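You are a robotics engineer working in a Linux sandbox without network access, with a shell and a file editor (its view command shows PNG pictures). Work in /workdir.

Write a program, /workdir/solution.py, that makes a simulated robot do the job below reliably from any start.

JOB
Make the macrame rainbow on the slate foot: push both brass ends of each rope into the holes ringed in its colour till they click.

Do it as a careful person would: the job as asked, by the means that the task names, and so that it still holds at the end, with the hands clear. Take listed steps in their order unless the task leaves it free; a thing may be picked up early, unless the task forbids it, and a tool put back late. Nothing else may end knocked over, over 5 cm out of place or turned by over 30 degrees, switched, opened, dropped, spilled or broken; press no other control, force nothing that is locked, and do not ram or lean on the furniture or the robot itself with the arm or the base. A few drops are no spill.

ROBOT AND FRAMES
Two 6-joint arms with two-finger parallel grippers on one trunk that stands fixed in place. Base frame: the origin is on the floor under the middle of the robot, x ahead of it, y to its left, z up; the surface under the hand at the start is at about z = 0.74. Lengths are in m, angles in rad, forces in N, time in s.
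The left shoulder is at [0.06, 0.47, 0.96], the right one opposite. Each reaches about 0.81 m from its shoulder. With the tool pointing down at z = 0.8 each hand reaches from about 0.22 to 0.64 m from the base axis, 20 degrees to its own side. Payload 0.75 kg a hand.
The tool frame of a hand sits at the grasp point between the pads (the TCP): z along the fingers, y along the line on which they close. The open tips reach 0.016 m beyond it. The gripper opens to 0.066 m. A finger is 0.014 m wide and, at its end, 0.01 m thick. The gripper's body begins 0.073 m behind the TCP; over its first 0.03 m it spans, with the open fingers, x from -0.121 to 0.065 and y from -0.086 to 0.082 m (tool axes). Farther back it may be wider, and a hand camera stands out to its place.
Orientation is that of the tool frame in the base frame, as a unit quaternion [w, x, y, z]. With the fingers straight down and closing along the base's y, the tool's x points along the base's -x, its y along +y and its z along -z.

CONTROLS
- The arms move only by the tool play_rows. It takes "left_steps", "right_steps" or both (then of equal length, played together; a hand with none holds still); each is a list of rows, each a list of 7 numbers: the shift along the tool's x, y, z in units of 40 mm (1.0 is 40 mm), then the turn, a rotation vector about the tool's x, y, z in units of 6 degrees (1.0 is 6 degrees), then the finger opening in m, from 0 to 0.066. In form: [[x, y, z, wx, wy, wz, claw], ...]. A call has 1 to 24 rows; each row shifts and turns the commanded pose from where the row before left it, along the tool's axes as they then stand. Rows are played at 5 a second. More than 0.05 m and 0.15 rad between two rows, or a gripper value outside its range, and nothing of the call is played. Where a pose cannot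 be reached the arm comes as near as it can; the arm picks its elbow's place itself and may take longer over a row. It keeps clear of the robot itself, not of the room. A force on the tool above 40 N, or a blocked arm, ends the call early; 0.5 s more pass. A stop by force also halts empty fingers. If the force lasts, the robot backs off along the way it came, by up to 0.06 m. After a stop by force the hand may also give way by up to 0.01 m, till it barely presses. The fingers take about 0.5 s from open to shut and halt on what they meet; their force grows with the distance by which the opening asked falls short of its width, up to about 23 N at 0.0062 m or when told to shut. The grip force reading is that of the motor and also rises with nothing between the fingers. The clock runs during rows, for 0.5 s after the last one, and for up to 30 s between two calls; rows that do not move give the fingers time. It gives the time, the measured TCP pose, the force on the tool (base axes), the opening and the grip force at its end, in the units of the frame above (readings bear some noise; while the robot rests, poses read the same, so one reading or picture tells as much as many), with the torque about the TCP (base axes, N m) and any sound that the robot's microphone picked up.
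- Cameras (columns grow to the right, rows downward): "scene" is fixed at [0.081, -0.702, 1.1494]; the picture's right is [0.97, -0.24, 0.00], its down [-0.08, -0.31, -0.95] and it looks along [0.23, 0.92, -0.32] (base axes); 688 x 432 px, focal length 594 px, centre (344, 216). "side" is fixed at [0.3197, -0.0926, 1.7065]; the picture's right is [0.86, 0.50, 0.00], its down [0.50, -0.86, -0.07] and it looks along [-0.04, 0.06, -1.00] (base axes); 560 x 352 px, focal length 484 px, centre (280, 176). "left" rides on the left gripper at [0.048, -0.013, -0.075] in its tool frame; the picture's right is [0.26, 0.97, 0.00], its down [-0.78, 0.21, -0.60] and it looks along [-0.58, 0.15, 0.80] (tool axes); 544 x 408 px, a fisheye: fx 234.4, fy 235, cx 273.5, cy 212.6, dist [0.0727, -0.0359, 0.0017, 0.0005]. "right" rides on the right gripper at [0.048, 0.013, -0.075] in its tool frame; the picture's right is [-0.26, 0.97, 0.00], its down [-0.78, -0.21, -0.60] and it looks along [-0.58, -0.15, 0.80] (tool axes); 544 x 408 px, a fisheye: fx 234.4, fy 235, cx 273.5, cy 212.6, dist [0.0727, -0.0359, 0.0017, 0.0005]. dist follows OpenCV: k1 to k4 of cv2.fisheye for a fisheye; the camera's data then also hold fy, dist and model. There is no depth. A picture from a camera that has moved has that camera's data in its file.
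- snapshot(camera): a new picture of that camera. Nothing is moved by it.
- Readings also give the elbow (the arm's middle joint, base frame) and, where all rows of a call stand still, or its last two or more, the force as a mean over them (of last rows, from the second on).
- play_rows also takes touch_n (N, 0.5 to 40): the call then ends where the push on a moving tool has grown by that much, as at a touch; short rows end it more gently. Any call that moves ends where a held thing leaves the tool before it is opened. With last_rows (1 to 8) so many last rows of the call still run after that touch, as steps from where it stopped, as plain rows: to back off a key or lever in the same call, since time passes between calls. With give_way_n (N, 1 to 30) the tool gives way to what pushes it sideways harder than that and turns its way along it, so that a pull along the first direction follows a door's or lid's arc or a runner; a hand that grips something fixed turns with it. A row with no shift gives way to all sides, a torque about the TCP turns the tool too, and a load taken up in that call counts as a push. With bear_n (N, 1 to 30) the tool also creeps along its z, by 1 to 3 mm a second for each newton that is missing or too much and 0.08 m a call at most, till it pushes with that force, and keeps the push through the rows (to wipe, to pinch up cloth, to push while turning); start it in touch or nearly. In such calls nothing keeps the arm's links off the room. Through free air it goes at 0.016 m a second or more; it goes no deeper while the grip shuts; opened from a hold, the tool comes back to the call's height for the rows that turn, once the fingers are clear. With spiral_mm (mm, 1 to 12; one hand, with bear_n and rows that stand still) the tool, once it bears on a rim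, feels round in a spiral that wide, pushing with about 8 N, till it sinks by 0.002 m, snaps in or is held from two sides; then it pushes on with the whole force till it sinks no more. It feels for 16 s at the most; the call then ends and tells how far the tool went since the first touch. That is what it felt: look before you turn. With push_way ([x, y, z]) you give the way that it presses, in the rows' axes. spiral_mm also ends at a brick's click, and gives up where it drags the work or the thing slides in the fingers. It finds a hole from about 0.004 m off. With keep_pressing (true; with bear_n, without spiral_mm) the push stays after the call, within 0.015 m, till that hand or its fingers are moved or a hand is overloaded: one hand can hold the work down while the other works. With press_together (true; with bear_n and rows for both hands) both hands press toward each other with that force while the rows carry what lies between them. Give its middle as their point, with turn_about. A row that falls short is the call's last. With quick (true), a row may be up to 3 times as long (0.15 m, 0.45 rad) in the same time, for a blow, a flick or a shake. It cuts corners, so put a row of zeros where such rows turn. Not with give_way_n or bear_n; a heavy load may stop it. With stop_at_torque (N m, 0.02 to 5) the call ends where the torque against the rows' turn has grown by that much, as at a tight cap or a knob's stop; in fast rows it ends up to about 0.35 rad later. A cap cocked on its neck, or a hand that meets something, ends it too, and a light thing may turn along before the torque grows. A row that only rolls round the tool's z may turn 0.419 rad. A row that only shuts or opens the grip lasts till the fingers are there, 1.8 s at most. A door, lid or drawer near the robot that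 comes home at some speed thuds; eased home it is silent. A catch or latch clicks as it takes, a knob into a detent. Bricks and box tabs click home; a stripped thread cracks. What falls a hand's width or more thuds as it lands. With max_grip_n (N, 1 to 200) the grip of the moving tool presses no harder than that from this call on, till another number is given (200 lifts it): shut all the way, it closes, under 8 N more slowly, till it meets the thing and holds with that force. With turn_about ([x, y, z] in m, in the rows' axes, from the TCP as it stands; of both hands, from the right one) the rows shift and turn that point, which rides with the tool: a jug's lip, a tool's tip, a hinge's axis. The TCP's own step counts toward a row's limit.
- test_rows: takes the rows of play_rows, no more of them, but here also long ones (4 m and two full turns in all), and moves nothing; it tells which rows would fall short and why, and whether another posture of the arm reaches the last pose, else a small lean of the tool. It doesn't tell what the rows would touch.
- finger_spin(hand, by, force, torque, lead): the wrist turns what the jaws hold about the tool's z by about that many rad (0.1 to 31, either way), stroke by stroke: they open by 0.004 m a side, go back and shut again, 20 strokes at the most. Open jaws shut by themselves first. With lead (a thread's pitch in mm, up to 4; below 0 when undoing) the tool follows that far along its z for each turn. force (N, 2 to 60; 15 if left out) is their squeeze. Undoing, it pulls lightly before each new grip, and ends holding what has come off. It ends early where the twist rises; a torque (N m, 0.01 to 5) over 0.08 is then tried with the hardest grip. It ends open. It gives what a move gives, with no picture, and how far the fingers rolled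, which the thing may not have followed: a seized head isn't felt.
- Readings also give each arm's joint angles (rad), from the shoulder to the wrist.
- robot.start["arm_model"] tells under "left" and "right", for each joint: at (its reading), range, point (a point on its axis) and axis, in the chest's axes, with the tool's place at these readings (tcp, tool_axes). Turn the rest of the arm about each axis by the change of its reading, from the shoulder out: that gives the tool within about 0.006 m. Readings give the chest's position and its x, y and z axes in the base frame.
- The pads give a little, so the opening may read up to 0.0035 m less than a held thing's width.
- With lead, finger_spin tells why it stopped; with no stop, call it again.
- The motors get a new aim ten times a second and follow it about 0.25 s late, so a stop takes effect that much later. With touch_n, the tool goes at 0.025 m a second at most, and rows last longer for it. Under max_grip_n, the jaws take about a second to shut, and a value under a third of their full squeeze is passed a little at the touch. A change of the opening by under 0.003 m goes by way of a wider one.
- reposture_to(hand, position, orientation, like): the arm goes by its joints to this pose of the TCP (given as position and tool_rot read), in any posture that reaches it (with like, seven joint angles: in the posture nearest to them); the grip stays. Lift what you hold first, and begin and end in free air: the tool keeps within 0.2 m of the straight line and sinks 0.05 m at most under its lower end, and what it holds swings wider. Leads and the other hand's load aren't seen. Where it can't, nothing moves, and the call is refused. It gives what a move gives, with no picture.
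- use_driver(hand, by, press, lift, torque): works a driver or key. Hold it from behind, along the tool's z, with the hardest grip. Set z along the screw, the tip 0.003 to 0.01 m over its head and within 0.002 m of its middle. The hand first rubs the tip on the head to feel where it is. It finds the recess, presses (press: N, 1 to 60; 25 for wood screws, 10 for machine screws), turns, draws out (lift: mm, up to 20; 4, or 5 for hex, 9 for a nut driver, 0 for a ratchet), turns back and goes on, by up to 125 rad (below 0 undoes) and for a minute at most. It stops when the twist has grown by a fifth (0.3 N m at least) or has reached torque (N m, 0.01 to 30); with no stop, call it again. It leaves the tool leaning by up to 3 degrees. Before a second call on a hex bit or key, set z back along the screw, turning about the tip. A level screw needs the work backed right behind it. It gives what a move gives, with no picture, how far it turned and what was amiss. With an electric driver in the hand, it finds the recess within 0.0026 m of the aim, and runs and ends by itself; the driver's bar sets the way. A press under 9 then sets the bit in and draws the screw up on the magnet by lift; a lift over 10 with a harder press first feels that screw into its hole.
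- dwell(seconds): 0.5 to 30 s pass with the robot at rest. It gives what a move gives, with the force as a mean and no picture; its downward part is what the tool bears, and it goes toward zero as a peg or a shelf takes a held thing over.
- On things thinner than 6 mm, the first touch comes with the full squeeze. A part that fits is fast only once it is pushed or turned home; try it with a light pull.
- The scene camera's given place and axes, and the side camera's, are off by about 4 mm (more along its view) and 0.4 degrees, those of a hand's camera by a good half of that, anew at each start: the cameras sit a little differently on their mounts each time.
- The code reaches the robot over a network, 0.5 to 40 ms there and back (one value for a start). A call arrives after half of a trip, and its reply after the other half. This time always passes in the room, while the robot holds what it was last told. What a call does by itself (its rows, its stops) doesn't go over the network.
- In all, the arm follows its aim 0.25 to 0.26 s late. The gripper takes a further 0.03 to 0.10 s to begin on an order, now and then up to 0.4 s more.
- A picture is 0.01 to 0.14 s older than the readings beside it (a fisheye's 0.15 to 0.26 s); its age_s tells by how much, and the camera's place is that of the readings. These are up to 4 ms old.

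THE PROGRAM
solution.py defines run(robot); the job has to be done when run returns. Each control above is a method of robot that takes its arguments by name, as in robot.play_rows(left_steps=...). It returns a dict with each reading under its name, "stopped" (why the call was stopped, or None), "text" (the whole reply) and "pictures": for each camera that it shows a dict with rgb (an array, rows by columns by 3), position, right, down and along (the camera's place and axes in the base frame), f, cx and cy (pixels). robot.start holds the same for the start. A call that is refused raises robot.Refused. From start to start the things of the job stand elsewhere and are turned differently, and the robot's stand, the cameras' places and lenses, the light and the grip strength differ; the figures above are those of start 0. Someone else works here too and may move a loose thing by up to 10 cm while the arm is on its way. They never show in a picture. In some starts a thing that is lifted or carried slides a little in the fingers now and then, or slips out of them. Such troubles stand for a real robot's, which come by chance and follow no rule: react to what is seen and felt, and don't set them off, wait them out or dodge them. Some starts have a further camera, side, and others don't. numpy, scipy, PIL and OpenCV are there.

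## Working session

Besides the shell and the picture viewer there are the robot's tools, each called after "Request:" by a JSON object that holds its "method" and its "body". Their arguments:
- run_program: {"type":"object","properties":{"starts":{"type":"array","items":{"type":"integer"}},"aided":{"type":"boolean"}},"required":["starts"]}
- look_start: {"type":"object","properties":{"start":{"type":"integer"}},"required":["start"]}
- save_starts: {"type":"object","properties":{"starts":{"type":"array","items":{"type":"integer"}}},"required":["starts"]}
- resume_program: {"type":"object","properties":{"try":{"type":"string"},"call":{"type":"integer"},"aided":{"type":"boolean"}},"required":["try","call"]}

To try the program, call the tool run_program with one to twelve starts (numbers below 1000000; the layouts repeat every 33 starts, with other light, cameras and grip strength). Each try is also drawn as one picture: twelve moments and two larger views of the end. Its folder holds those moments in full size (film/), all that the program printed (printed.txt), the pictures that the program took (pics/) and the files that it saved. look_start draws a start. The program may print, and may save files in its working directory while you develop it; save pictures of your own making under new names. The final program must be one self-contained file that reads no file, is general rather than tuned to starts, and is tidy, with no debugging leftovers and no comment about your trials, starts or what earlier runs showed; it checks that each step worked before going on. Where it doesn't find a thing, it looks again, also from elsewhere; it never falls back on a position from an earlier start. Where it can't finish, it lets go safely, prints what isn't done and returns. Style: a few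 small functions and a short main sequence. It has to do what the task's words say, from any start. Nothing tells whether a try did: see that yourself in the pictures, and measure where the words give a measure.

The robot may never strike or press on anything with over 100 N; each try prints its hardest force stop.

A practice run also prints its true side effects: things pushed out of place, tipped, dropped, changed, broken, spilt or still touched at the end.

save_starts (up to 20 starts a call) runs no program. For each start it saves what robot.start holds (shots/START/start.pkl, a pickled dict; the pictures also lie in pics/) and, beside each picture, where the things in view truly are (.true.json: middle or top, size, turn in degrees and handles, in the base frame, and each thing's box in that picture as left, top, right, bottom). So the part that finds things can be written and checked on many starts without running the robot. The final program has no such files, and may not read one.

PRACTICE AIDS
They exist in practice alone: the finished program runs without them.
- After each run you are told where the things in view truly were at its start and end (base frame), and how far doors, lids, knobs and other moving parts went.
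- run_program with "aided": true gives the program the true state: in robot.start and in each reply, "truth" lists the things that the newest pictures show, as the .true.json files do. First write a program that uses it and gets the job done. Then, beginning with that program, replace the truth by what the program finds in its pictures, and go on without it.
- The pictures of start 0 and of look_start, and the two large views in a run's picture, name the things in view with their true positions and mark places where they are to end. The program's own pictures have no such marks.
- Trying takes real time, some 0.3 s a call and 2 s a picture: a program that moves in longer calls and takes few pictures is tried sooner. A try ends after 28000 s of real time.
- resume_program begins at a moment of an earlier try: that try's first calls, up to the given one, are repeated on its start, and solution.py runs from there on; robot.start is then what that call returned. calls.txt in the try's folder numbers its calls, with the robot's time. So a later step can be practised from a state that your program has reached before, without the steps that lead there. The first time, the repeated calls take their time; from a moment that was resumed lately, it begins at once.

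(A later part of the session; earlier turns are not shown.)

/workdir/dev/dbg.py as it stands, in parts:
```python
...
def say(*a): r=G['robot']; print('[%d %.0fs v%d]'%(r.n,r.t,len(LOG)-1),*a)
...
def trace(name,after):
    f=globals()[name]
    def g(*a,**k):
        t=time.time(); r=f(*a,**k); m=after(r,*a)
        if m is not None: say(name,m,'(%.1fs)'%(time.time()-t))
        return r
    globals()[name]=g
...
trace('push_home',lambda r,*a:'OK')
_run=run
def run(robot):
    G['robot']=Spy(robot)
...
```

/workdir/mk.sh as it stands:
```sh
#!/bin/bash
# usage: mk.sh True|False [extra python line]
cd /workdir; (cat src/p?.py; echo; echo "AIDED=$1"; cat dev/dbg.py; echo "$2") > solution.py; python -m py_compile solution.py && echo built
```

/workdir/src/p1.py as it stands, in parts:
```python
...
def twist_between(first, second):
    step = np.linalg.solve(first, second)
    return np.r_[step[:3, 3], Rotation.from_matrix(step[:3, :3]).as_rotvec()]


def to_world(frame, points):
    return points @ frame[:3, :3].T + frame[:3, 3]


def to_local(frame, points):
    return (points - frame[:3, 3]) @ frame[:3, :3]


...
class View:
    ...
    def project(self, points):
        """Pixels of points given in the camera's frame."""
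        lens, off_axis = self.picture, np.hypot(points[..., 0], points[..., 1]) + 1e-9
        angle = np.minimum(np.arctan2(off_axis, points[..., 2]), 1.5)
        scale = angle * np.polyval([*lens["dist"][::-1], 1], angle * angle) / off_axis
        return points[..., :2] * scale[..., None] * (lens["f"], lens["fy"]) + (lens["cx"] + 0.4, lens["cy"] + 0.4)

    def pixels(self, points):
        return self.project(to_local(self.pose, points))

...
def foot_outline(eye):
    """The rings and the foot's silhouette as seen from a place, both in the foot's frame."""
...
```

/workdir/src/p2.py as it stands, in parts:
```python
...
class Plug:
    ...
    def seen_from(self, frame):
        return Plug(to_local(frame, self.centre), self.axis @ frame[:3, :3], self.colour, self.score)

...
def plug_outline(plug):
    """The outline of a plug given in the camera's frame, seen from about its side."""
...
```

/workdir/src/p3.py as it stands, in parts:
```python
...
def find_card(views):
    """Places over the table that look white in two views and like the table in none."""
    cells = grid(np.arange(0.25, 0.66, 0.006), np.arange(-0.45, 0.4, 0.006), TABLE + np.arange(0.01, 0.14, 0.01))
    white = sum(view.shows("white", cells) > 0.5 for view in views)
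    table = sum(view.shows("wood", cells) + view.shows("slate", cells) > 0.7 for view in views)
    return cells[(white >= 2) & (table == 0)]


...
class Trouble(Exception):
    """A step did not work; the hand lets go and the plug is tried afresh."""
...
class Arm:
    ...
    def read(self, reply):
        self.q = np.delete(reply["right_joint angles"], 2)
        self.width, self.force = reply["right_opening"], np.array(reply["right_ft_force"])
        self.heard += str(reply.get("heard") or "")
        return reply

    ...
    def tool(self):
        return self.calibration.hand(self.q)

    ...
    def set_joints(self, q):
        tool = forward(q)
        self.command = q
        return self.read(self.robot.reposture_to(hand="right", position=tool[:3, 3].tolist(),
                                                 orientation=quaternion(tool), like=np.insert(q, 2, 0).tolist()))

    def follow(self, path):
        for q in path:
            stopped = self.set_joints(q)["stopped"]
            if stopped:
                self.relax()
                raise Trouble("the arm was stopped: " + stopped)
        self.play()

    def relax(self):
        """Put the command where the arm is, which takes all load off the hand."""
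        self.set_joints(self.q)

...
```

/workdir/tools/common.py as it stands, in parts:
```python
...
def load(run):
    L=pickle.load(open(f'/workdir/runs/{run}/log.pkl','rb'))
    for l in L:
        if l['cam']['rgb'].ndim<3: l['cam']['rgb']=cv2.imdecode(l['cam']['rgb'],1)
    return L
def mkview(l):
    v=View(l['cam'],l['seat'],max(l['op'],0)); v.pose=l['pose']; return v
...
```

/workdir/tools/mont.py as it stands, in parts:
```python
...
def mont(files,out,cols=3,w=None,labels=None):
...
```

Request:
{"method": "run_program", "body": {"starts": [2], "aided": true}}

```text
start 2: the program ran to its end; ended at 37 s after 36 calls; force stops 0; side effects: rb red rope b is still touched; picture: runs/018_start2/film.png
truly, at the start (base frame, m): blue rope middle [0.397, -0.155, 0.747]; blue rope brass end middle [0.382, -0.094, 0.748], turned -115.0 degrees; blue rope brass end middle [0.421, -0.096, 0.748], turned 177.0 degrees; yellow rope middle [0.346, -0.049, 0.747]; yellow rope brass end middle [0.338, 0.036, 0.748], turned -24.0 degrees; yellow rope brass end middle [0.377, 0.03, 0.748], turned 175.0 degrees; red rope middle [0.267, -0.077, 0.747]; red rope brass end middle [0.262, 0.028, 0.748], turned -3.0 degrees; red rope brass end middle [0.301, 0.025, 0.748], turned 174.0 degrees; rainbow picture card middle [0.425, 0.189, 0.803], turned -95.0 degrees; slate rainbow foot middle [0.512, -0.08, 0.756], turned -96.0 degrees; maroon cord middle [0.616, 0.048, 0.741]
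truly, at the end (base frame, m): blue rope middle [0.397, -0.155, 0.747]; blue rope brass end middle [0.382, -0.094, 0.748], turned -16.0 degrees; blue rope brass end middle [0.421, -0.096, 0.748], turned 177.0 degrees; yellow rope middle [0.346, -0.048, 0.747]; yellow rope brass end middle [0.339, 0.037, 0.748], turned -9.0 degrees; yellow rope brass end middle [0.377, 0.03, 0.748], turned 173.0 degrees; red rope middle [0.282, -0.093, 0.878]; red rope brass end middle [0.247, -0.021, 0.755], turned -11.0 degrees; red rope brass end middle [0.297, 0.014, 0.962], turned -127.0 degrees; rainbow picture card middle [0.425, 0.189, 0.803], turned -95.0 degrees; slate rainbow foot middle [0.512, -0.08, 0.756], turned -96.0 degrees; maroon cord middle [0.616, 0.048, 0.741]
8155]
[20 18s v6]   true red [0.2551 0.0309 0.748 ] 90 found red 0.79 [ 0.1668  0.9859 -0.0105] err [-1.5197  0.6906 -0.4371]
[20 18s v6]   true red [0.2941 0.028  0.748 ] 90 found red 0.86 [ 0.1236  0.9918 -0.0315] err [-0.8907 -0.0249  0.915 ]
[20 18s v6] plan_grasp red at [0.292 0.021 0.749] (foot [-0.222  0.075 -0.023]) ax [ 0.12  0.99 -0.03] z [-0.01  0.45 -0.89] op 0.030 wrist 1 side 1 held [ 4.2 -0.  11.3] (1.0s)
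[31 34s v7] pick_up held [ 0.2 -2.1 15.2] w 0.0141 (35.7s)
[33 35s v8] check_hold c [ 0.2 -0.1 14.3] ang 65.2 yaw 0.4 fit 0.53 tip [-222.2   94.3    1. ] rings [0 0 0 0 0 0] F [ 5.  8. -5.] w 0.0141 (1.8s)
Traceback (most recent call last):
  File "solution.py", line 1052, in run
    try: _run(G['robot'])
         ~~~~^^^^^^^^^^^^
  File "solution.py", line 973, in run
    held, heading = carry(arm, held, side)
                    ~~~~~^^^^^^^^^^^^^^^^^
  File "solution.py", line 1034, in g
    t=time.time(); r=f(*a,**k); m=after(r,*a)
                     ~^^^^^^^^
  File "solution.py", line 926, in carry
    arm.swing(shifted(front, 0.18 * Z), arm.choose_wrist([goal, front, shifted(front, 0.18 * Z)]))
    ~~~~~~~~~^^^^^^^^^^^^^^^^^^^^^^^^^^^^^^^^^^^^^^^^^^^^^^^^^^^^^^^^^^^^^^^^^^^^^^^^^^^^^^^^^^^^^
  File "solution.py", line 692, in swing
    return self.follow([q for q, after in zip(stops[1:], stops[2:])
           ~~~~~~~~~~~^^^^^^^^^^^^^^^^^^^^^^^^^^^^^^^^^^^^^^^^^^^^^
  File "solution.py", line 651, in follow
    stopped = self.set_joints(q)["stopped"]
              ~~~~~~~~~~~~~~~^^^
  File "solution.py", line 646, in set_joints
    return self.read(self.robot.reposture_to(hand="right", position=tool[:3, 3].tolist(),
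                     ~~~~~~~~~~~~~~~~~~~~~~~^^^^^^^^^^^^^^^^^^^^^^^^^^^^^^^^^^^^^^^^^^^^^
  File "solution.py", line 991, in g
    r=f(**kw); s.n+=1; s.t=r.get('time_s',s.t)
Refused: it found no way there; nothing moved
```

```bash
cd /workdir; cat > tools/show.py <<'E'
exec(open('/workdir/tools/common.py').read())
# show.py run idx,idx,... [cols] [width] [crop]
run=sys.argv[1]; L=load(run); ims=[]; idx=[int(i) for i in sys.argv[2].split(',')]
crop=len(sys.argv)>5
for i in idx:
    l=L[i]; v=mkview(l); im=l['cam']['rgb'][...,::-1].copy(); S=1
    if crop: S=4; im=cv2.resize(im,None,fx=S,fy=S,interpolation=cv2.INTER_CUBIC)
    if 'held' in l:
        p=Plug(*l['held']); px=v.project(plug_outline(p.seen_from(l['seat']))[0])
        for x,y in px: cv2.circle(im,(int((x+.5)*S),int((y+.5)*S)),1,(0,255,0),-1)
    if crop:
        P,_=foot_outline(to_local(l['foot'],l['pose'][:3,3]))
        for x,y in v.pixels(to_world(l['foot'],P[0])): cv2.circle(im,(int((x+.5)*S),int((y+.5)*S)),1,(255,255,0),-1)
        im=im[40*S:230*S,150*S:370*S]
    ims.append(im)
mont(ims,'/workdir/view/a.png',int(sys.argv[3]) if len(sys.argv)>3 else 3,int(sys.argv[4]) if len(sys.argv)>4 else 544,[str(i) for i in idx])
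E
python tools/show.py 018_start2 3,4,5,6,7,8 3 500; cp view/a.png view/b.png;  python tools/show.py 018_start2 7,8 2 700 1; cat runs/018_start2/calls.txt | tail -8 | cut -c1-300
```

```text
28 29.3 s play_rows
29 30.4 s play_rows
30 32.2 s play_rows
31 33.5 s play_rows
32 35.1 s play_rows
33 35.1 s snapshot
34 36.5 s reposture_to
35 37.3 s play_rows
```

View /workdir/view/b.png

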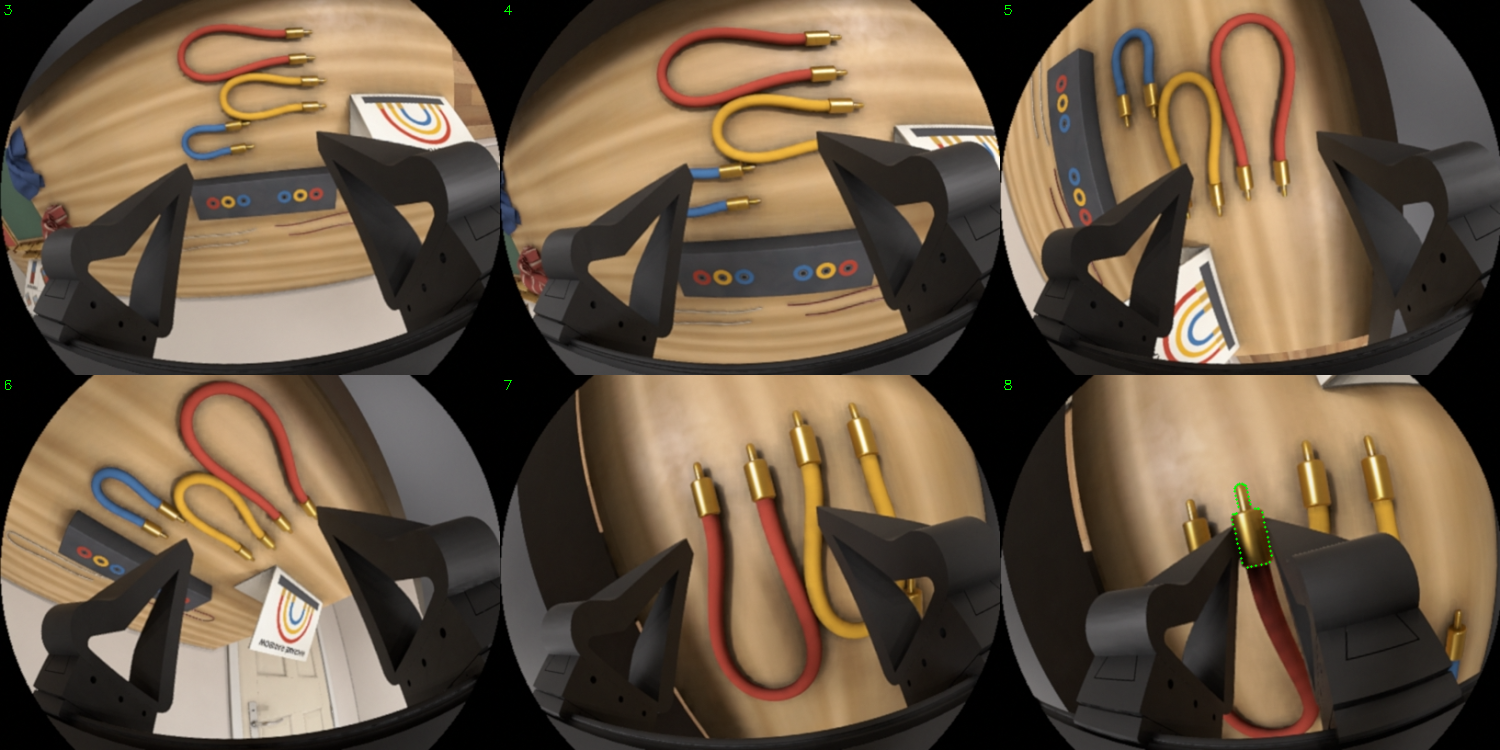

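View /workdir/view/a.png

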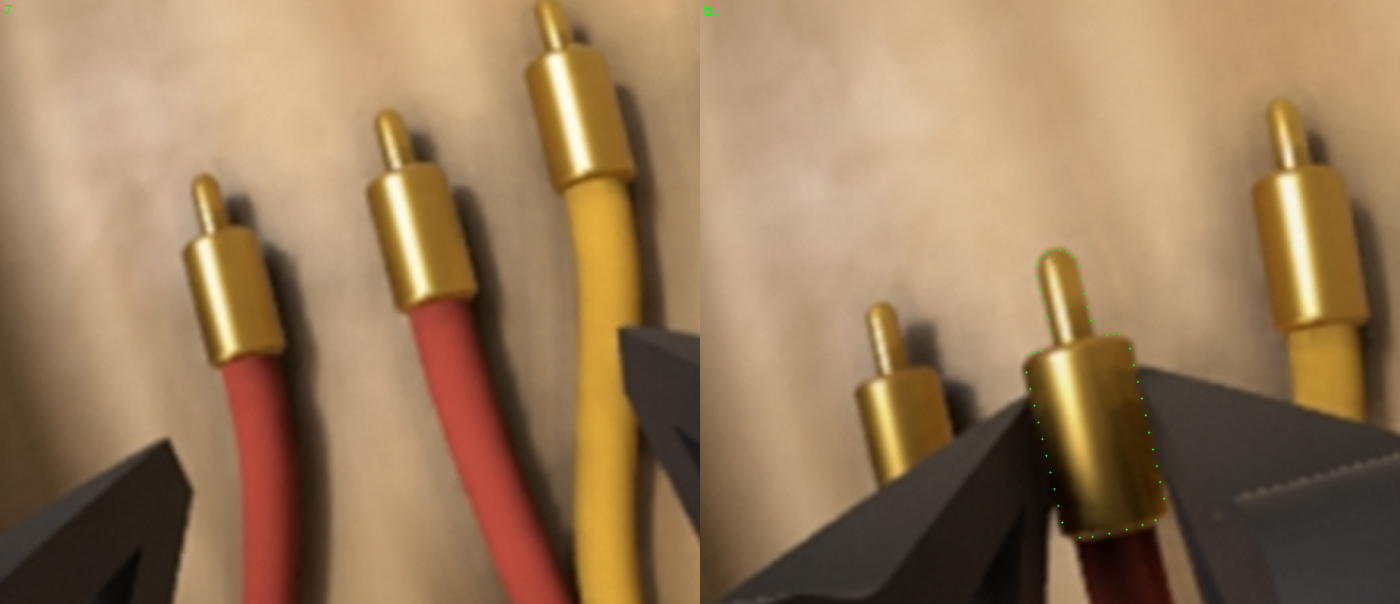

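```bash
cd /workdir; python - <<'E'
s=open('/workdir/src/p3.py').read()
s=s.replace('''        for q in path:
            stopped = self.set_joints(q)["stopped"]
            if stopped:
                self.relax()
                raise Trouble("the arm was stopped: " + stopped)
''','''        for goal in path:
            for q in np.linspace(self.command, goal, int(np.abs(goal - self.command).max() / 1.2) + 2)[1:]:
                stopped = self.set_joints(q)["stopped"]
                if stopped:
                    self.relax()
                    raise Trouble("the arm was stopped: " + stopped)
''')
open('/workdir/src/p3.py','w').write(s)
s=open('/workdir/dev/dbg.py').read()
s=s.replace('''_run=run
''','''def mtrace(name):
    f=getattr(Arm,name)
    def g(s,tool,*a,**k):
        r=f(s,tool,*a,**k); d=twist_between(tool,s.tool)
        if VERB: say('    ',name,'goal',tool[:3,3].round(4),'miss',((s.tool[:3,3]-tool[:3,3])*1000).round(1),np.degrees(d[3:]).round(1),'lag',((s.command-s.q)*1000).round(0),'F',s.force.round(0))
        return r
    setattr(Arm,name,g)
VERB=True; mtrace('glide'); mtrace('settle')
trace('refine_plug',lambda r,views,p,*a:'moved %s score %.2f'%(((r.centre-p.centre)*1000).round(1),r.score) if traceback.extract_stack()[-3].name=='pick_up' else None)
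_run=run
''')
open('/workdir/dev/dbg.py','w').write(s)
E
./mk.sh True
```

```text
built
```

Request:
{"method": "run_program", "body": {"starts": [2], "aided": true}}

```text
start 2: the program ran to its end; ended at 192 s after 204 calls; force stops 0; side effects: rb red rope b is still touched; picture: runs/019_start2/film.png
truly, at the start (base frame, m): blue rope middle [0.397, -0.155, 0.747]; blue rope brass end middle [0.382, -0.094, 0.748], turned -115.0 degrees; blue rope brass end middle [0.421, -0.096, 0.748], turned 177.0 degrees; yellow rope middle [0.346, -0.049, 0.747]; yellow rope brass end middle [0.338, 0.036, 0.748], turned -24.0 degrees; yellow rope brass end middle [0.377, 0.03, 0.748], turned 175.0 degrees; red rope middle [0.267, -0.077, 0.747]; red rope brass end middle [0.262, 0.028, 0.748], turned -3.0 degrees; red rope brass end middle [0.301, 0.025, 0.748], turned 174.0 degrees; rainbow picture card middle [0.425, 0.189, 0.803], turned -95.0 degrees; slate rainbow foot middle [0.512, -0.08, 0.756], turned -96.0 degrees; maroon cord middle [0.616, 0.048, 0.741]
truly, at the end (base frame, m): blue rope middle [0.399, -0.155, 0.747]; blue rope brass end middle [0.385, -0.093, 0.748], turned -7.0 degrees; blue rope brass end middle [0.422, -0.096, 0.748], turned 177.0 degrees; yellow rope middle [0.347, -0.048, 0.747]; yellow rope brass end middle [0.339, 0.037, 0.748], turned -8.0 degrees; yellow rope brass end middle [0.377, 0.03, 0.748], turned 173.0 degrees; red rope middle [0.521, -0.05, 0.852]; red rope brass end middle [0.458, -0.022, 0.755], turned 44.0 degrees; red rope brass end middle [0.51, 0.006, 0.792], turned 34.0 degrees; slate rainbow foot middle [0.509, -0.083, 0.756], turned -94.0 degrees; maroon cord middle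 [0.616, 0.048, 0.741]; rainbow picture card middle [0.425, 0.189, 0.803], turned -95.0 degrees; white cord middle [0.616, -0.238, 0.741]
 [ -1.6  -1.7 -10.6] [ 0.1  0.9 -0.1] lag [ -4. -27.   8.  -2.  -6.  -2.] F [ 7.  6. -4.]
[172 164s v35] check_hold c [-1.1 -0.3 15.8] ang 64.5 yaw 0.3 fit 0.43 tip [ 2.1 92.8 -3.2] rings [ 0  0  0  0  0 10] F [ 7.  6. -4.] w 0.0144 (1.7s)
[178 170s v35]      settle goal [0.4992 0.0026 0.8078] miss [-0.9  2.4 -0.4] [-0.2  0.2 -0. ] lag [ -2. -14. -10. -11.  11.   8.] F [-5. -6.  4.]
[179 170s v36] check_hold c [-1.  -0.2 15.8] ang 65.0 yaw 0.5 fit 0.57 tip [-4.2 91.2  2.2] rings [ 0  0  0  0  0 14] F [-5. -6.  4.] w 0.0144 (1.6s)
[185 176s v36]      settle goal [0.499  0.0027 0.8078] miss [-2.   3.   1.6] [-0.2 -0.1 -0. ] lag [  1. -14. -11. -14.  12.  14.] F [-4. -7.  4.]
[186 176s v37] check_hold c [-1.  -0.2 15.8] ang 65.1 yaw 0.6 fit 0.61 tip [-5.1 92.8  4.5] rings [ 0  0  0  0  0 16] F [-4. -7.  4.] w 0.0144 (1.7s)
[192 183s v37]      settle goal [0.4991 0.0024 0.8078] miss [-1.4 -0.1 -1.9] [-0.   0.1  0.3] lag [  3. -11. -21.   4.   6.  -7.] F [-4. -5.  4.]
[193 183s v38] check_hold c [-1.  -0.2 15.9] ang 65.0 yaw 0.5 fit 0.61 tip [-4.7 89.6  1.4] rings [ 0  0  0  0  0 11] F [-4. -5.  4.] w 0.0144 (1.6s)
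[199 189s v38]      settle goal [0.4991 0.0023 0.8078] miss [-0.5 -1.4 -1.7] [-0.1  0.1 -0.1] lag [  4. -10. -18.  -9.  12.   5.] F [-5. -5.  5.]
[200 189s v39] check_hold c [-1.  -0.2 15.9] ang 65.1 yaw 0.6 fit 0.57 tip [-3.9 88.5  1.2] rings [ 0  0  0  0  0 15] F [-5. -5.  5.] w 0.0144 (1.5s)
[201 190s v39]      glide goal [0.4991 0.0023 0.7998] miss [2.7 1.5 4.1] [ 0.1 -0.6  0. ] lag [  5.  -9.  -9. -13.  10.  11.] F [-4. -6.  5.]
[202 190s v40] check_hold c [-1.2 -0.3 16.3] ang 64.2 yaw 0.5 fit 0.57 tip [ 0.  92.  -0.7] rings [0 0 0 0 0 9] F [-4. -6.  5.] w 0.0144 (1.6s)
[203 192s v40]      glide goal [0.4991 0.0023 0.8118] miss [ 0.1 -0.4 -6.8] [ 0.   0.6 -0.1] lag [  5. -23.  14.  -5.  -1.   3.] F [ 5.  6. -1.]
[204 192s v41] check_hold c [-1.1 -0.2 15.8] ang 64.2 yaw 0.5 fit 0.57 tip [-2.6 89.4 -0.2] rings [ 0  0  0  0  0 14] F [ 5.  6. -1.] w 0.0144 (1.6s)
Traceback (most recent call last):
  File "solution.py", line 1062, in run
    try: _run(G['robot'])
         ~~~~^^^^^^^^^^^^
  File "solution.py", line 975, in run
    push_home(arm, held, side, heading)
    ~~~~~~~~~^^^^^^^^^^^^^^^^^^^^^^^^^^
  File "solution.py", line 1035, in g
    t=time.time(); r=f(*a,**k); m=after(r,*a)
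                     ~^^^^^^^^
  File "solution.py", line 956, in push_home
    raise Trouble("the pin did not go home")
<run_path>.Trouble: the pin did not go home
```

```bash
cd /workdir; cut -c1-220 runs/019_start2/printed.txt | grep -v "true " | head -90
```

```text
[8 8s v2] survey_foot foot [ 0.5048 -0.0757 -0.1122] card 2806 (6.9s)
[22 19s v6] plan_grasp red at [0.294 0.021 0.749] (foot [-0.222  0.075 -0.023]) ax [ 0.13  0.99 -0.03] z [-0.    0.45 -0.89] op 0.030 wrist 1 side 1 held [ 4.2  0.  11.2] (1.2s)
[26 26s v7] refine_plug moved [ 1.3  0.4 -1.7] score 0.87 (0.2s)
[32 33s v7]      settle goal [0.2953 0.0005 0.7793] miss [-1.9 -1.5  0.2] [ 0.4 -0.1  0.3] lag [  6. -10. -17.  -2.  -6.   0.] F [-3. -6.  2.]
[33 34s v7]      glide goal [0.2948 0.0123 0.7572] miss [1.4 1.5 3.2] [-0.1  0.4 -0.2] lag [  7.  -6. -15.  -7.  -6.   9.] F [-4. -8.  6.]
[34 36s v7] pick_up held [-0.5 -2.2 13.8] w 0.0144 (36.5s)
[35 37s v7]      glide goal [0.2974 0.0148 0.7998] miss [ -3.2  -6.8 -15.1] [ 0.8 -1.8  0.2] lag [ -1. -34.   0.  -1.  -3.   9.] F [ 4.  8. -5.]
[36 37s v8] check_hold c [ 0.4  0.1 12.8] ang 64.3 yaw 0.5 fit 0.55 tip [-221.6   95.3    1.9] rings [0 0 0 0 0 0] F [ 4.  8. -5.] w 0.0144 (1.6s)
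[42 44s v9] check_hold c [ 0.   0.1 14.1] ang 64.3 yaw 0.7 fit 0.55 tip [-91.   90.2 167.2] rings [ 0  6  0 13  0 14] F [ 5.  9. -3.] w 0.0144 (1.7s)
[43 47s v9]      glide goal [0.4157 0.0189 0.8472] miss [-3.  -2.  -3.1] [ 0.1  0.5 -0. ] lag [  2.  -9.  -3. -11.   1.   8.] F [1. 2. 2.]
[45 49s v10]      glide goal [0.506  0.0072 0.8171] miss [-1.8 -0.8 -1.8] [-0.4  0.7  0.1] lag [ -2.  -6. -23.  -2.   8.   1.] F [-4. -5.  5.]
[46 49s v11] check_hold c [-0.4 -0.1 15.5] ang 65.2 yaw 0.6 fit 0.55 tip [-1.9 91.9  8.6] rings [ 0  1  0  6  0 20] F [-4. -5.  5.] w 0.0144 (1.7s)
[46 49s v11] carry heading 40 (31.1s)
[52 56s v11]      settle goal [0.5045 0.0062 0.8081] miss [ 1.1 -1.7 -0.5] [-0.  -0.1 -0.2] lag [  5. -13. -20.   0.   5.   6.] F [-4. -5.  3.]
[53 56s v12] check_hold c [-0.4 -0.  15.6] ang 65.5 yaw 0.4 fit 0.57 tip [ 1.1 90.4  2.1] rings [ 0  0  0  0  0 18] F [-4. -5.  3.] w 0.0144 (1.7s)
[57 60s v12]      settle goal [0.5044 0.006  0.8081] miss [ 0.   0.1 -0.6] [ 0.1  0.1 -0.1] lag [  4. -13. -13. -13.  10.  14.] F [-6. -7.  5.]
[58 60s v13] check_hold c [-0.5 -0.1 15.7] ang 65.6 yaw 0.5 fit 0.57 tip [ 0.6 91.8  2.8] rings [ 0  0  0  0  0 17] F [-6. -7.  5.] w 0.0144 (1.5s)
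[64 66s v13]      settle goal [0.5041 0.006  0.808 ] miss [-0.1  1.4  0.2] [ 0.  -0.   0.1] lag [  2. -16. -13.  -7.   3.   9.] F [-5. -6.  2.]
[65 66s v14] check_hold c [-0.5 -0.1 15.6] ang 65.6 yaw 0.4 fit 0.55 tip [-0.1 93.1  3. ] rings [ 0  0  0  0  0 15] F [-5. -6.  2.] w 0.0144 (1.6s)
[71 72s v14]      settle goal [0.5041 0.0061 0.808 ] miss [-0.8  1.2  1.4] [-0.4 -0.2  0.3] lag [  4. -14. -19.  12.   6. -10.] F [-5. -6.  4.]
[72 72s v15] check_hold c [-0.5 -0.1 15.7] ang 65.7 yaw 0.4 fit 0.55 tip [-0.5 93.   3.9] rings [ 0  0  0  0  0 17] F [-5. -6.  4.] w 0.0144 (1.6s)
[73 74s v15]      glide goal [0.5041 0.0061 0.8   ] miss [1.9 0.  2.1] [ 0.4 -0.3  1.1] lag [  4. -14. -13.  -3.   3.  -5.] F [ -8. -10.   6.]
[74 74s v16] check_hold c [-0.7 -0.2 15.9] ang 65.2 yaw 0.4 fit 0.45 tip [ 2.4 92.6 -2.7] rings [0 0 0 0 0 9] F [ -8. -10.   6.] w 0.0144 (1.8s)
[77 80s v16]      glide goal [0.5041 0.0061 0.812 ] miss [ -3.5  -2.2 -17.6] [-0.2  1.7 -0.4] lag [ -3. -36.   8.   5.   2.  -6.] F [ 9. 11. -8.]
[78 80s v17] check_hold c [-1.1 -0.4 15.8] ang 64.8 yaw 0.3 fit 0.31 tip [ -3.   88.9 -10.4] rings [0 0 0 0 0 0] F [ 9. 11. -8.] w 0.0144 (1.8s)
[84 86s v17]      settle goal [0.5052 0.0075 0.8077] miss [1.5 2.1 8.7] [-0.2 -0.6  0. ] lag [  2. -18. -11. -21.  12.  22.] F [-4. -5.  3.]
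[85 86s v18] check_hold c [-0.9 -0.3 15.6] ang 65.5 yaw 0.7 fit 0.61 tip [ 3.2 97.2 12.6] rings [ 0  0  0  6  0 20] F [-4. -5.  3.] w 0.0144 (1.5s)
[89 91s v18]      settle goal [0.5054 0.007  0.8076] miss [0.4 0.4 0.2] [0.2 0.1 0.5] lag [  2. -12. -15. -24.   8.  14.] F [-5. -8.  4.]
[90 91s v19] check_hold c [-0.9 -0.3 15.6] ang 65.8 yaw 0.7 fit 0.61 tip [ 1.9 93.9  3.4] rings [ 0  0  0  0  0 12] F [-5. -8.  4.] w 0.0144 (1.8s)
[96 97s v19]      settle goal [0.5052 0.0069 0.8076] miss [ 1.6 -0.3 -0. ] [0. 0. 0.] lag [  3. -13. -16. -11.   7.  10.] F [-6. -6.  4.]
[97 97s v20] check_hold c [-0.9 -0.3 15.7] ang 65.9 yaw 0.7 fit 0.65 tip [ 2.7 93.5  2.3] rings [ 0  0  0  0  0 11] F [-6. -6.  4.] w 0.0144 (1.6s)
[103 103s v20]      settle goal [0.5052 0.0067 0.8076] miss [0.  0.5 0.9] [ 0.1 -0.1 -0. ] lag [  3. -14. -13.  -7.  10.   4.] F [-5. -6.  4.]
[104 103s v21] check_hold c [-0.9 -0.2 15.7] ang 66.0 yaw 0.6 fit 0.63 tip [ 1.9 93.3  3.9] rings [ 0  0  0  0  0 19] F [-5. -6.  4.] w 0.0144 (1.6s)
[105 105s v21]      glide goal [0.5052 0.0067 0.7996] miss [ 0.3 -0.7  2.8] [-0.  -0.3 -0.1] lag [ -2.  -8. -19.   0.   6.  -0.] F [-8. -8.  6.]
[106 105s v22] check_hold c [-1.1 -0.3 15.8] ang 65.4 yaw 0.4 fit 0.47 tip [ 2.6 92.7 -1.9] rings [0 0 0 0 0 8] F [-8. -8.  6.] w 0.0144 (1.6s)
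[107 106s v22]      glide goal [0.5052 0.0067 0.8116] miss [-0.8 -0.9 -9.1] [-0.1  0.6 -0.3] lag [  4. -27.  10.  10.  -6.  -7.] F [ 9. 10. -4.]
[108 106s v23] check_hold c [-1.2 -0.3 16. ] ang 64.4 yaw 0.4 fit 0.41 tip [ 1.8 92.4 -2.1] rings [0 0 0 0 0 8] F [ 9. 10. -4.] w 0.0144 (1.6s)
[114 113s v23]      settle goal [0.5014 0.0044 0.8078] miss [ 0.3 -0.3 -0.9] [0.1 0.1 0.4] lag [  3. -16. -14. -12.   7.   7.] F [-6. -6.  4.]
[115 113s v24] check_hold c [-1.1 -0.3 16. ] ang 65.0 yaw 0.6 fit 0.61 tip [-0.7 90.4  3. ] rings [ 0  0  0  0  0 13] F [-6. -6.  4.] w 0.0144 (1.6s)
[121 119s v24]      settle goal [0.5014 0.0044 0.8078] miss [-0.2 -1.9 -1.3] [ 0.   0.3 -0.2] lag [  6. -11. -22.  -4.   9.   5.] F [-6. -6.  3.]
[122 119s v25] check_hold c [-1.  -0.3 15.9] ang 65.2 yaw 0.6 fit 0.57 tip [-0.8 89.1  1.1] rings [ 0  0  0  0  0 13] F [-6. -6.  3.] w 0.0144 (1.6s)
[128 126s v25]      settle goal [0.5014 0.0043 0.8077] miss [0.2 0.2 1.1] [-0.3 -0.3 -0.1] lag [  4. -12. -22.  15.   4. -13.] F [-6. -6.  3.]
[129 126s v26] check_hold c [-0.9 -0.2 15.8] ang 65.6 yaw 0.6 fit 0.61 tip [-1.1 91.6  3.1] rings [ 0  0  0  0  0 16] F [-6. -6.  3.] w 0.0144 (1.6s)
[135 132s v26]      settle goal [0.5014 0.004  0.8077] miss [-0.5 -0.7 -2.1] [ 0.   0.2 -0.2] lag [  5. -16. -17.  -2.  10.   2.] F [-4. -5.  3.]
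[136 132s v27] check_hold c [-1.  -0.2 15.8] ang 65.6 yaw 0.6 fit 0.59 tip [-1.7 90.1  1.5] rings [ 0  0  0  0  0 13] F [-4. -5.  3.] w 0.0144 (1.6s)
[137 134s v27]      glide goal [0.5014 0.004  0.7997] miss [1.  0.2 3.6] [ 0.1 -0.1  0. ] lag [  6. -10. -16. -13.  13.  13.] F [-5. -6.  4.]
[138 134s v28] check_hold c [-1.3 -0.3 16.3] ang 64.2 yaw 0.4 fit 0.59 tip [ 0.4 91.7 -1.1] rings [0 0 0 0 0 7] F [-5. -6.  4.] w 0.0144 (1.9s)
[139 135s v28]      glide goal [0.5014 0.004  0.8117] miss [-1.8 -1.  -7.3] [-0.2  0.6 -0.3] lag [  5. -21.   5.  11.  -6. -10.] F [ 7.  6. -0.]
[140 135s v29] check_hold c [-1.2 -0.2 16. ] ang 64.6 yaw 0.5 fit 0.55 tip [-2.8 90.2 -0.2] rings [ 0  0  0  0  0 10] F [ 7.  6. -0.] w 0.0144 (1.7s)
[146 142s v29]      settle goal [0.5061 0.0071 0.8078] miss [ 1.1 -2.  -1.6] [0.4 0.3 0.2] lag [  2. -14. -19. -21.   8.  13.] F [-5. -6.  3.]
[147 142s v30] check_hold c [-1.  -0.3 16. ] ang 64.8 yaw 0.5 fit 0.57 tip [ 4.4 92.1  0.4] rings [ 0  0  0  0  0 14] F [-5. -6.  3.] w 0.0144 (1.9s)
[153 148s v30]      settle goal [0.5059 0.0072 0.8079] miss [ 1.3 -0.2  1.9] [ 0.2 -0.4  0.1] lag [  4. -13. -10.  -9.   4.   7.] F [-2. -4.  3.]
[154 148s v31] check_hold c [-1.  -0.2 15.8] ang 65.2 yaw 0.6 fit 0.59 tip [ 4.4 94.8  5.4] rings [ 0  0  0  0  0 20] F [-2. -4.  3.] w 0.0144 (1.6s)
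[160 154s v31]      settle goal [0.5061 0.007  0.8078] miss [ 0.1 -0.5 -0.7] [0.4 0.4 0. ] lag [  3. -13. -10. -29.  14.  23.] F [-4. -6.  3.]
[161 154s v32] check_hold c [-0.9 -0.2 15.8] ang 65.4 yaw 0.5 fit 0.61 tip [ 3.4 93.5  1.4] rings [ 0  0  0  0  0 13] F [-4. -6.  3.] w 0.0144 (1.7s)
[167 160s v32]      settle goal [0.506  0.0072 0.8078] miss [-0.8 -0.7 -1.3] [ 0.1  0.3 -0.4] lag [  3. -14. -17. -17.   9.  18.] F [-4. -5.  4.]
[168 160s v33] check_hold c [-0.9 -0.2 15.8] ang 65.7 yaw 0.6 fit 0.55 tip [ 2.6 93.5  2.7] rings [ 0  0  0  0  0 17] F [-4. -5.  4.] w 0.0144 (1.7s)
[169 162s v33]      glide goal [0.506  0.0072 0.7998] miss [1.  3.1 5.6] [-0.4 -0.6  0.2] lag [ -3.  -9. -11.  -6.  12.   8.] F [-6. -6.  5.]
[170 162s v34] check_hold c [-1.1 -0.2 15.9] ang 65.1 yaw 0.5 fit 0.59 tip [ 3.6 98.3  0.9] rings [0 0 0 0 0 9] F [-6. -6.  5.] w 0.0144 (1.7s)
[171 164s v34]      glide goal [0.506  0.0072 0.8118] miss [ -1.6  -1.7 -10.6] [ 0.1  0.9 -0.1] lag [ -4. -27.   8.  -2.  -6.  -2.] F [ 7.  6. -4.]
[172 164s v35] check_hold c [-1.1 -0.3 15.8] ang 64.5 yaw 0.3 fit 0.43 tip [ 2.1 92.8 -3.2] rings [ 0  0  0  0  0 10] F [ 7.  6. -4.] w 0.0144 (1.7s)
[178 170s v35]      settle goal [0.4992 0.0026 0.8078] miss [-0.9  2.4 -0.4] [-0.2  0.2 -0. ] lag [ -2. -14. -10. -11.  11.   8.] F [-5. -6.  4.]
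[179 170s v36] check_hold c [-1.  -0.2 15.8] ang 65.0 yaw 0.5 fit 0.57 tip [-4.2 91.2  2.2] rings [ 0  0  0  0  0 14] F [-5. -6.  4.] w 0.0144 (1.6s)
[185 176s v36]      settle goal [0.499  0.0027 0.8078] miss [-2.   3.   1.6] [-0.2 -0.1 -0. ] lag [  1. -14. -11. -14.  12.  14.] F [-4. -7.  4.]
[186 176s v37] check_hold c [-1.  -0.2 15.8] ang 65.1 yaw 0.6 fit 0.61 tip [-5.1 92.8  4.5] rings [ 0  0  0  0  0 16] F [-4. -7.  4.] w 0.0144 (1.7s)
[192 183s v37]      settle goal [0.4991 0.0024 0.8078] miss [-1.4 -0.1 -1.9] [-0.   0.1  0.3] lag [  3. -11. -21.   4.   6.  -7.] F [-4. -5.  4.]
[193 183s v38] check_hold c [-1.  -0.2 15.9] ang 65.0 yaw 0.5 fit 0.61 tip [-4.7 89.6  1.4] rings [ 0  0  0  0  0 11] F [-4. -5.  4.] w 0.0144 (1.6s)
[199 189s v38]      settle goal [0.4991 0.0023 0.8078] miss [-0.5 -1.4 -1.7] [-0.1  0.1 -0.1] lag [  4. -10. -18.  -9.  12.   5.] F [-5. -5.  5.]
[200 189s v39] check_hold c [-1.  -0.2 15.9] ang 65.1 yaw 0.6 fit 0.57 tip [-3.9 88.5  1.2] rings [ 0  0  0  0  0 15] F [-5. -5.  5.] w 0.0144 (1.5s)
[201 190s v39]      glide goal [0.4991 0.0023 0.7998] miss [2.7 1.5 4.1] [ 0.1 -0.6  0. ] lag [  5.  -9.  -9. -13.  10.  11.] F [-4. -6.  5.]
[202 190s v40] check_hold c [-1.2 -0.3 16.3] ang 64.2 yaw 0.5 fit 0.57 tip [ 0.  92.  -0.7] rings [0 0 0 0 0 9] F [-4. -6.  5.] w 0.0144 (1.6s)
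[203 192s v40]      glide goal [0.4991 0.0023 0.8118] miss [ 0.1 -0.4 -6.8] [ 0.   0.6 -0.1] lag [  5. -23.  14.  -5.  -1.   3.] F [ 5.  6. -1.]
[204 192s v41] check_hold c [-1.1 -0.2 15.8] ang 64.2 yaw 0.5 fit 0.57 tip [-2.6 89.4 -0.2] rings [ 0  0  0  0  0 14] F [ 5.  6. -1.] w 0.0144 (1.6s)
Traceback (most recent call last):
  File "solution.py", line 1062, in run
    try: _run(G['robot'])
         ~~~~^^^^^^^^^^^^
  File "solution.py", line 975, in run
    push_home(arm, held, side, heading)
    ~~~~~~~~~^^^^^^^^^^^^^^^^^^^^^^^^^^
  File "solution.py", line 1035, in g
    t=time.time(); r=f(*a,**k); m=after(r,*a)
                     ~^^^^^^^^
  File "solution.py", line 956, in push_home
    raise Trouble("the pin did not go home")
<run_path>.Trouble: the pin did not go home
```

```bash
cd /workdir; python tools/show.py 019_start2 11,15,16,17 2 640 1; cp view/a.png view/b.png; python - <<'E'
exec(open('/workdir/tools/common.py').read())
L=load('019_start2'); np.set_printoptions(precision=5)
print(L[15]['q'])
for i in (15,16,17):
    print([(t['name'][:8],t['centre'],t.get('tilt')) for t in L[i]['truth'] if 'red rope brass' in t['name'] or 'slate' in t['name']],[t['yaw'] for t in L[i]['truth'] if 'slate' in t['name']])
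E
```

```text
[ 0.915  0.876  1.506 -2.484  0.45   2.672]
[('red rope', [0.463, -0.02, 0.756], 43), ('red rope', [0.518, 0.011, 0.796], 4), ('slate ra', [0.512, -0.08, 0.756], 0)] [-96.0]
[('red rope', [0.463, -0.02, 0.755], 45), ('red rope', [0.52, 0.011, 0.79], 4), ('slate ra', [0.512, -0.08, 0.756], 0)] [-96.0]
[('red rope', [0.457, -0.021, 0.753], 52), ('red rope', [0.515, 0.009, 0.782], 2), ('slate ra', [0.509, -0.083, 0.756], 0)] [-94.0]
```

View /workdir/view/b.png

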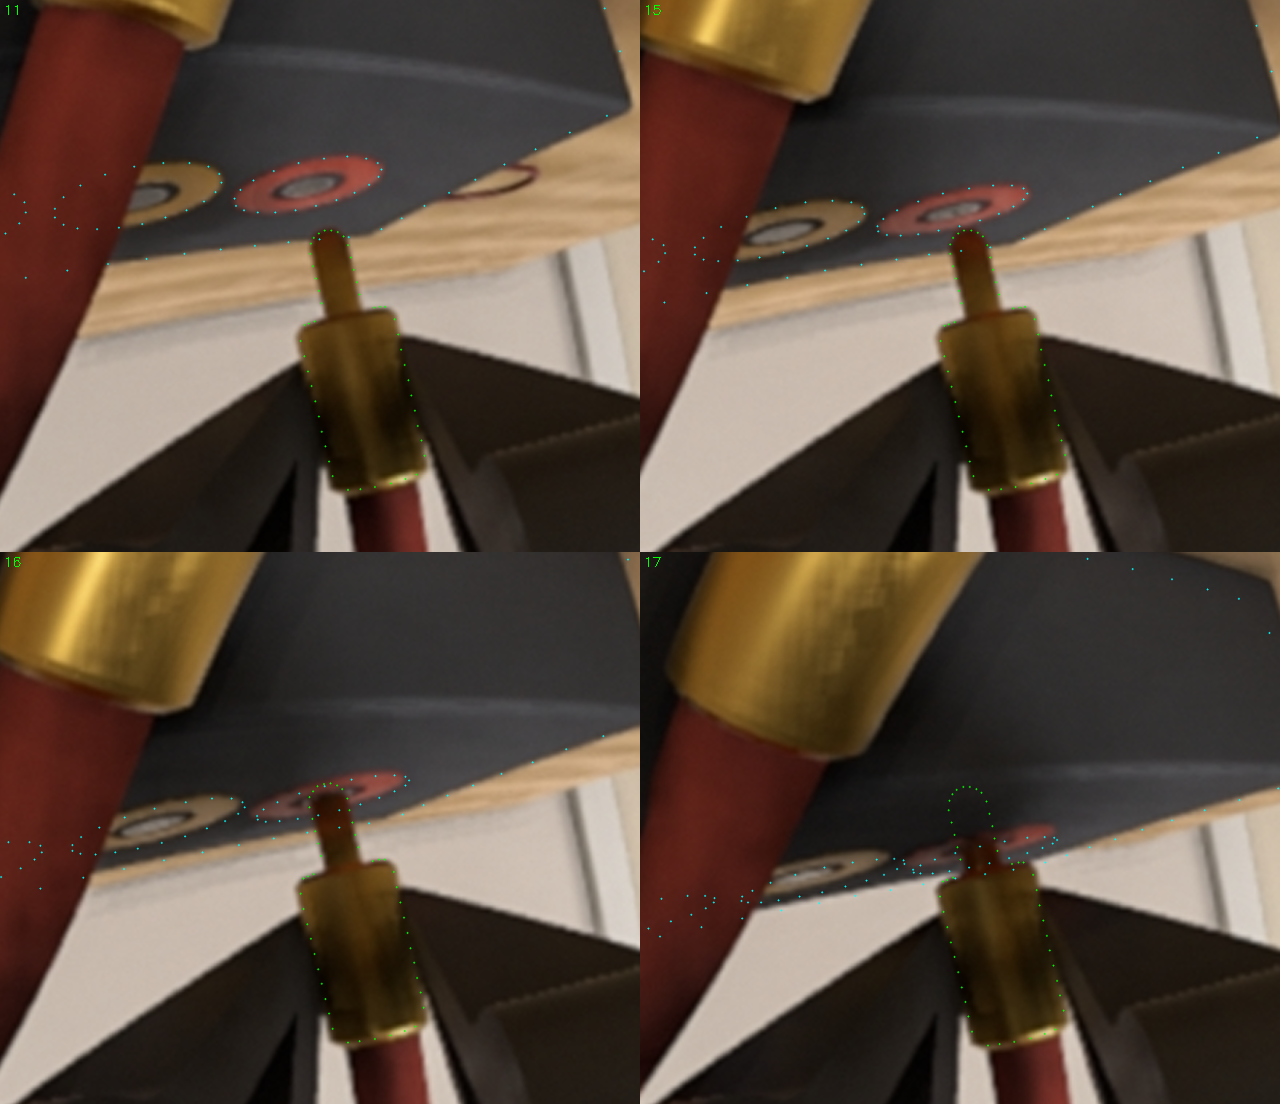

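View /workdir/runs/019_start2/film.png

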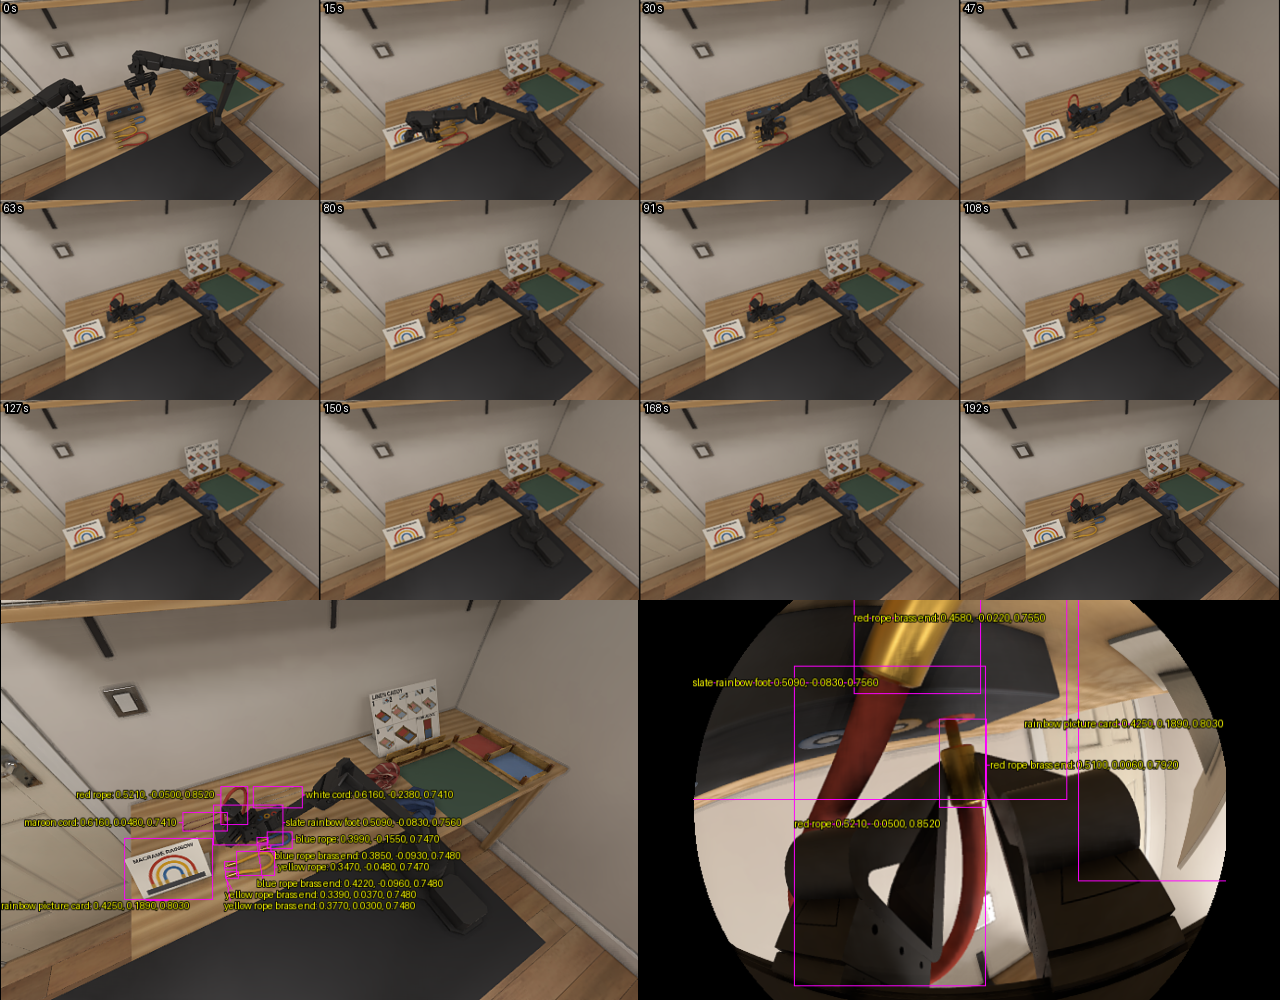

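```bash
cd /workdir; cat > tools/t8.py <<'E'
exec(open('/workdir/tools/common.py').read())
L=load('019_start2'); print([(i,l['fn'][-2:]) for i,l in enumerate(L[:5])])
V=[mkview(l) for l in L[1:3]]
C=find_card(V); F=L[2]['foot']; P=to_local(F,C)
im=np.zeros((500,500,3),np.uint8)
for p in P[np.argsort(P[:,2])]: cv2.circle(im,(int(250-p[1]*700),int(250-p[0]*700)),2,(0,int(60+1500*(p[2]+.03)),0),-1)
cv2.rectangle(im,(int(250-.13*700),int(250-.0375*700)),(int(250+.13*700),int(250+.0375*700)),(255,255,255))
mont([im]+[v.picture['rgb'][...,::-1].copy() for v in V],'/workdir/view/a.png',3,500,['']*3)
E
python tools/t8.py; grep -n "def \|^[A-Z]" tools/fric.py | head; sed -n 1,30p tools/fric.py | cut -c1-200
```

```text
[(0, ['run', 'run']), (1, ['survey_foot', 'view_of']), (2, ['survey_foot', 'view_of']), (3, ['survey_rope', 'view_of']), (4, ['survey_rope', 'view_of'])]
3:src=open('tools/cal2.py').read(); exec(src[src.index('def chain'):src.index('for name in')])
import pickle,sys; exec(open('dev/lib1.py').read())
import re
src=open('tools/cal2.py').read(); exec(src[src.index('def chain'):src.index('for name in')])
np.set_printoptions(precision=2,suppress=True,linewidth=200)
for s in (2,5,7,13):
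    L=pickle.load(open(f'runs/011_start{s}/log.pkl','rb'))
    E=[];S=[];T=[];G=[]
    for a,l in zip(L,L[1:]):
        qc=ik(l['cp'],l['cR'],1); qr=ik(l['p'],l['R'],1)
        if qr is None: continue
        d=l['q']-a['q']; E.append(qc-qr); S.append(np.sign(d)*(abs(d)>0.08)); T.append(jac(l['q'],l['p']).T@np.r_[l['f'],l['tq']]); G.append(grav(l['q']))
    E,S,T,G=map(np.array,(E,S,T,G))
    print('start',s)
    for j in range(6):
        m=S[:,j]!=0; A=np.c_[S[m,j],G[m,j],np.ones(m.sum())]; x=np.linalg.lstsq(A,E[m,j],rcond=None)[0]
        k=np.polyfit(E[:,j],T[:,j],1)
        print(j,'mrad: fric,grav,const',x*1000,'rms %.1f'%((A@x-E[m,j]).std()*1000),'kp',k,'G',G[:,j].mean().round(2))
```

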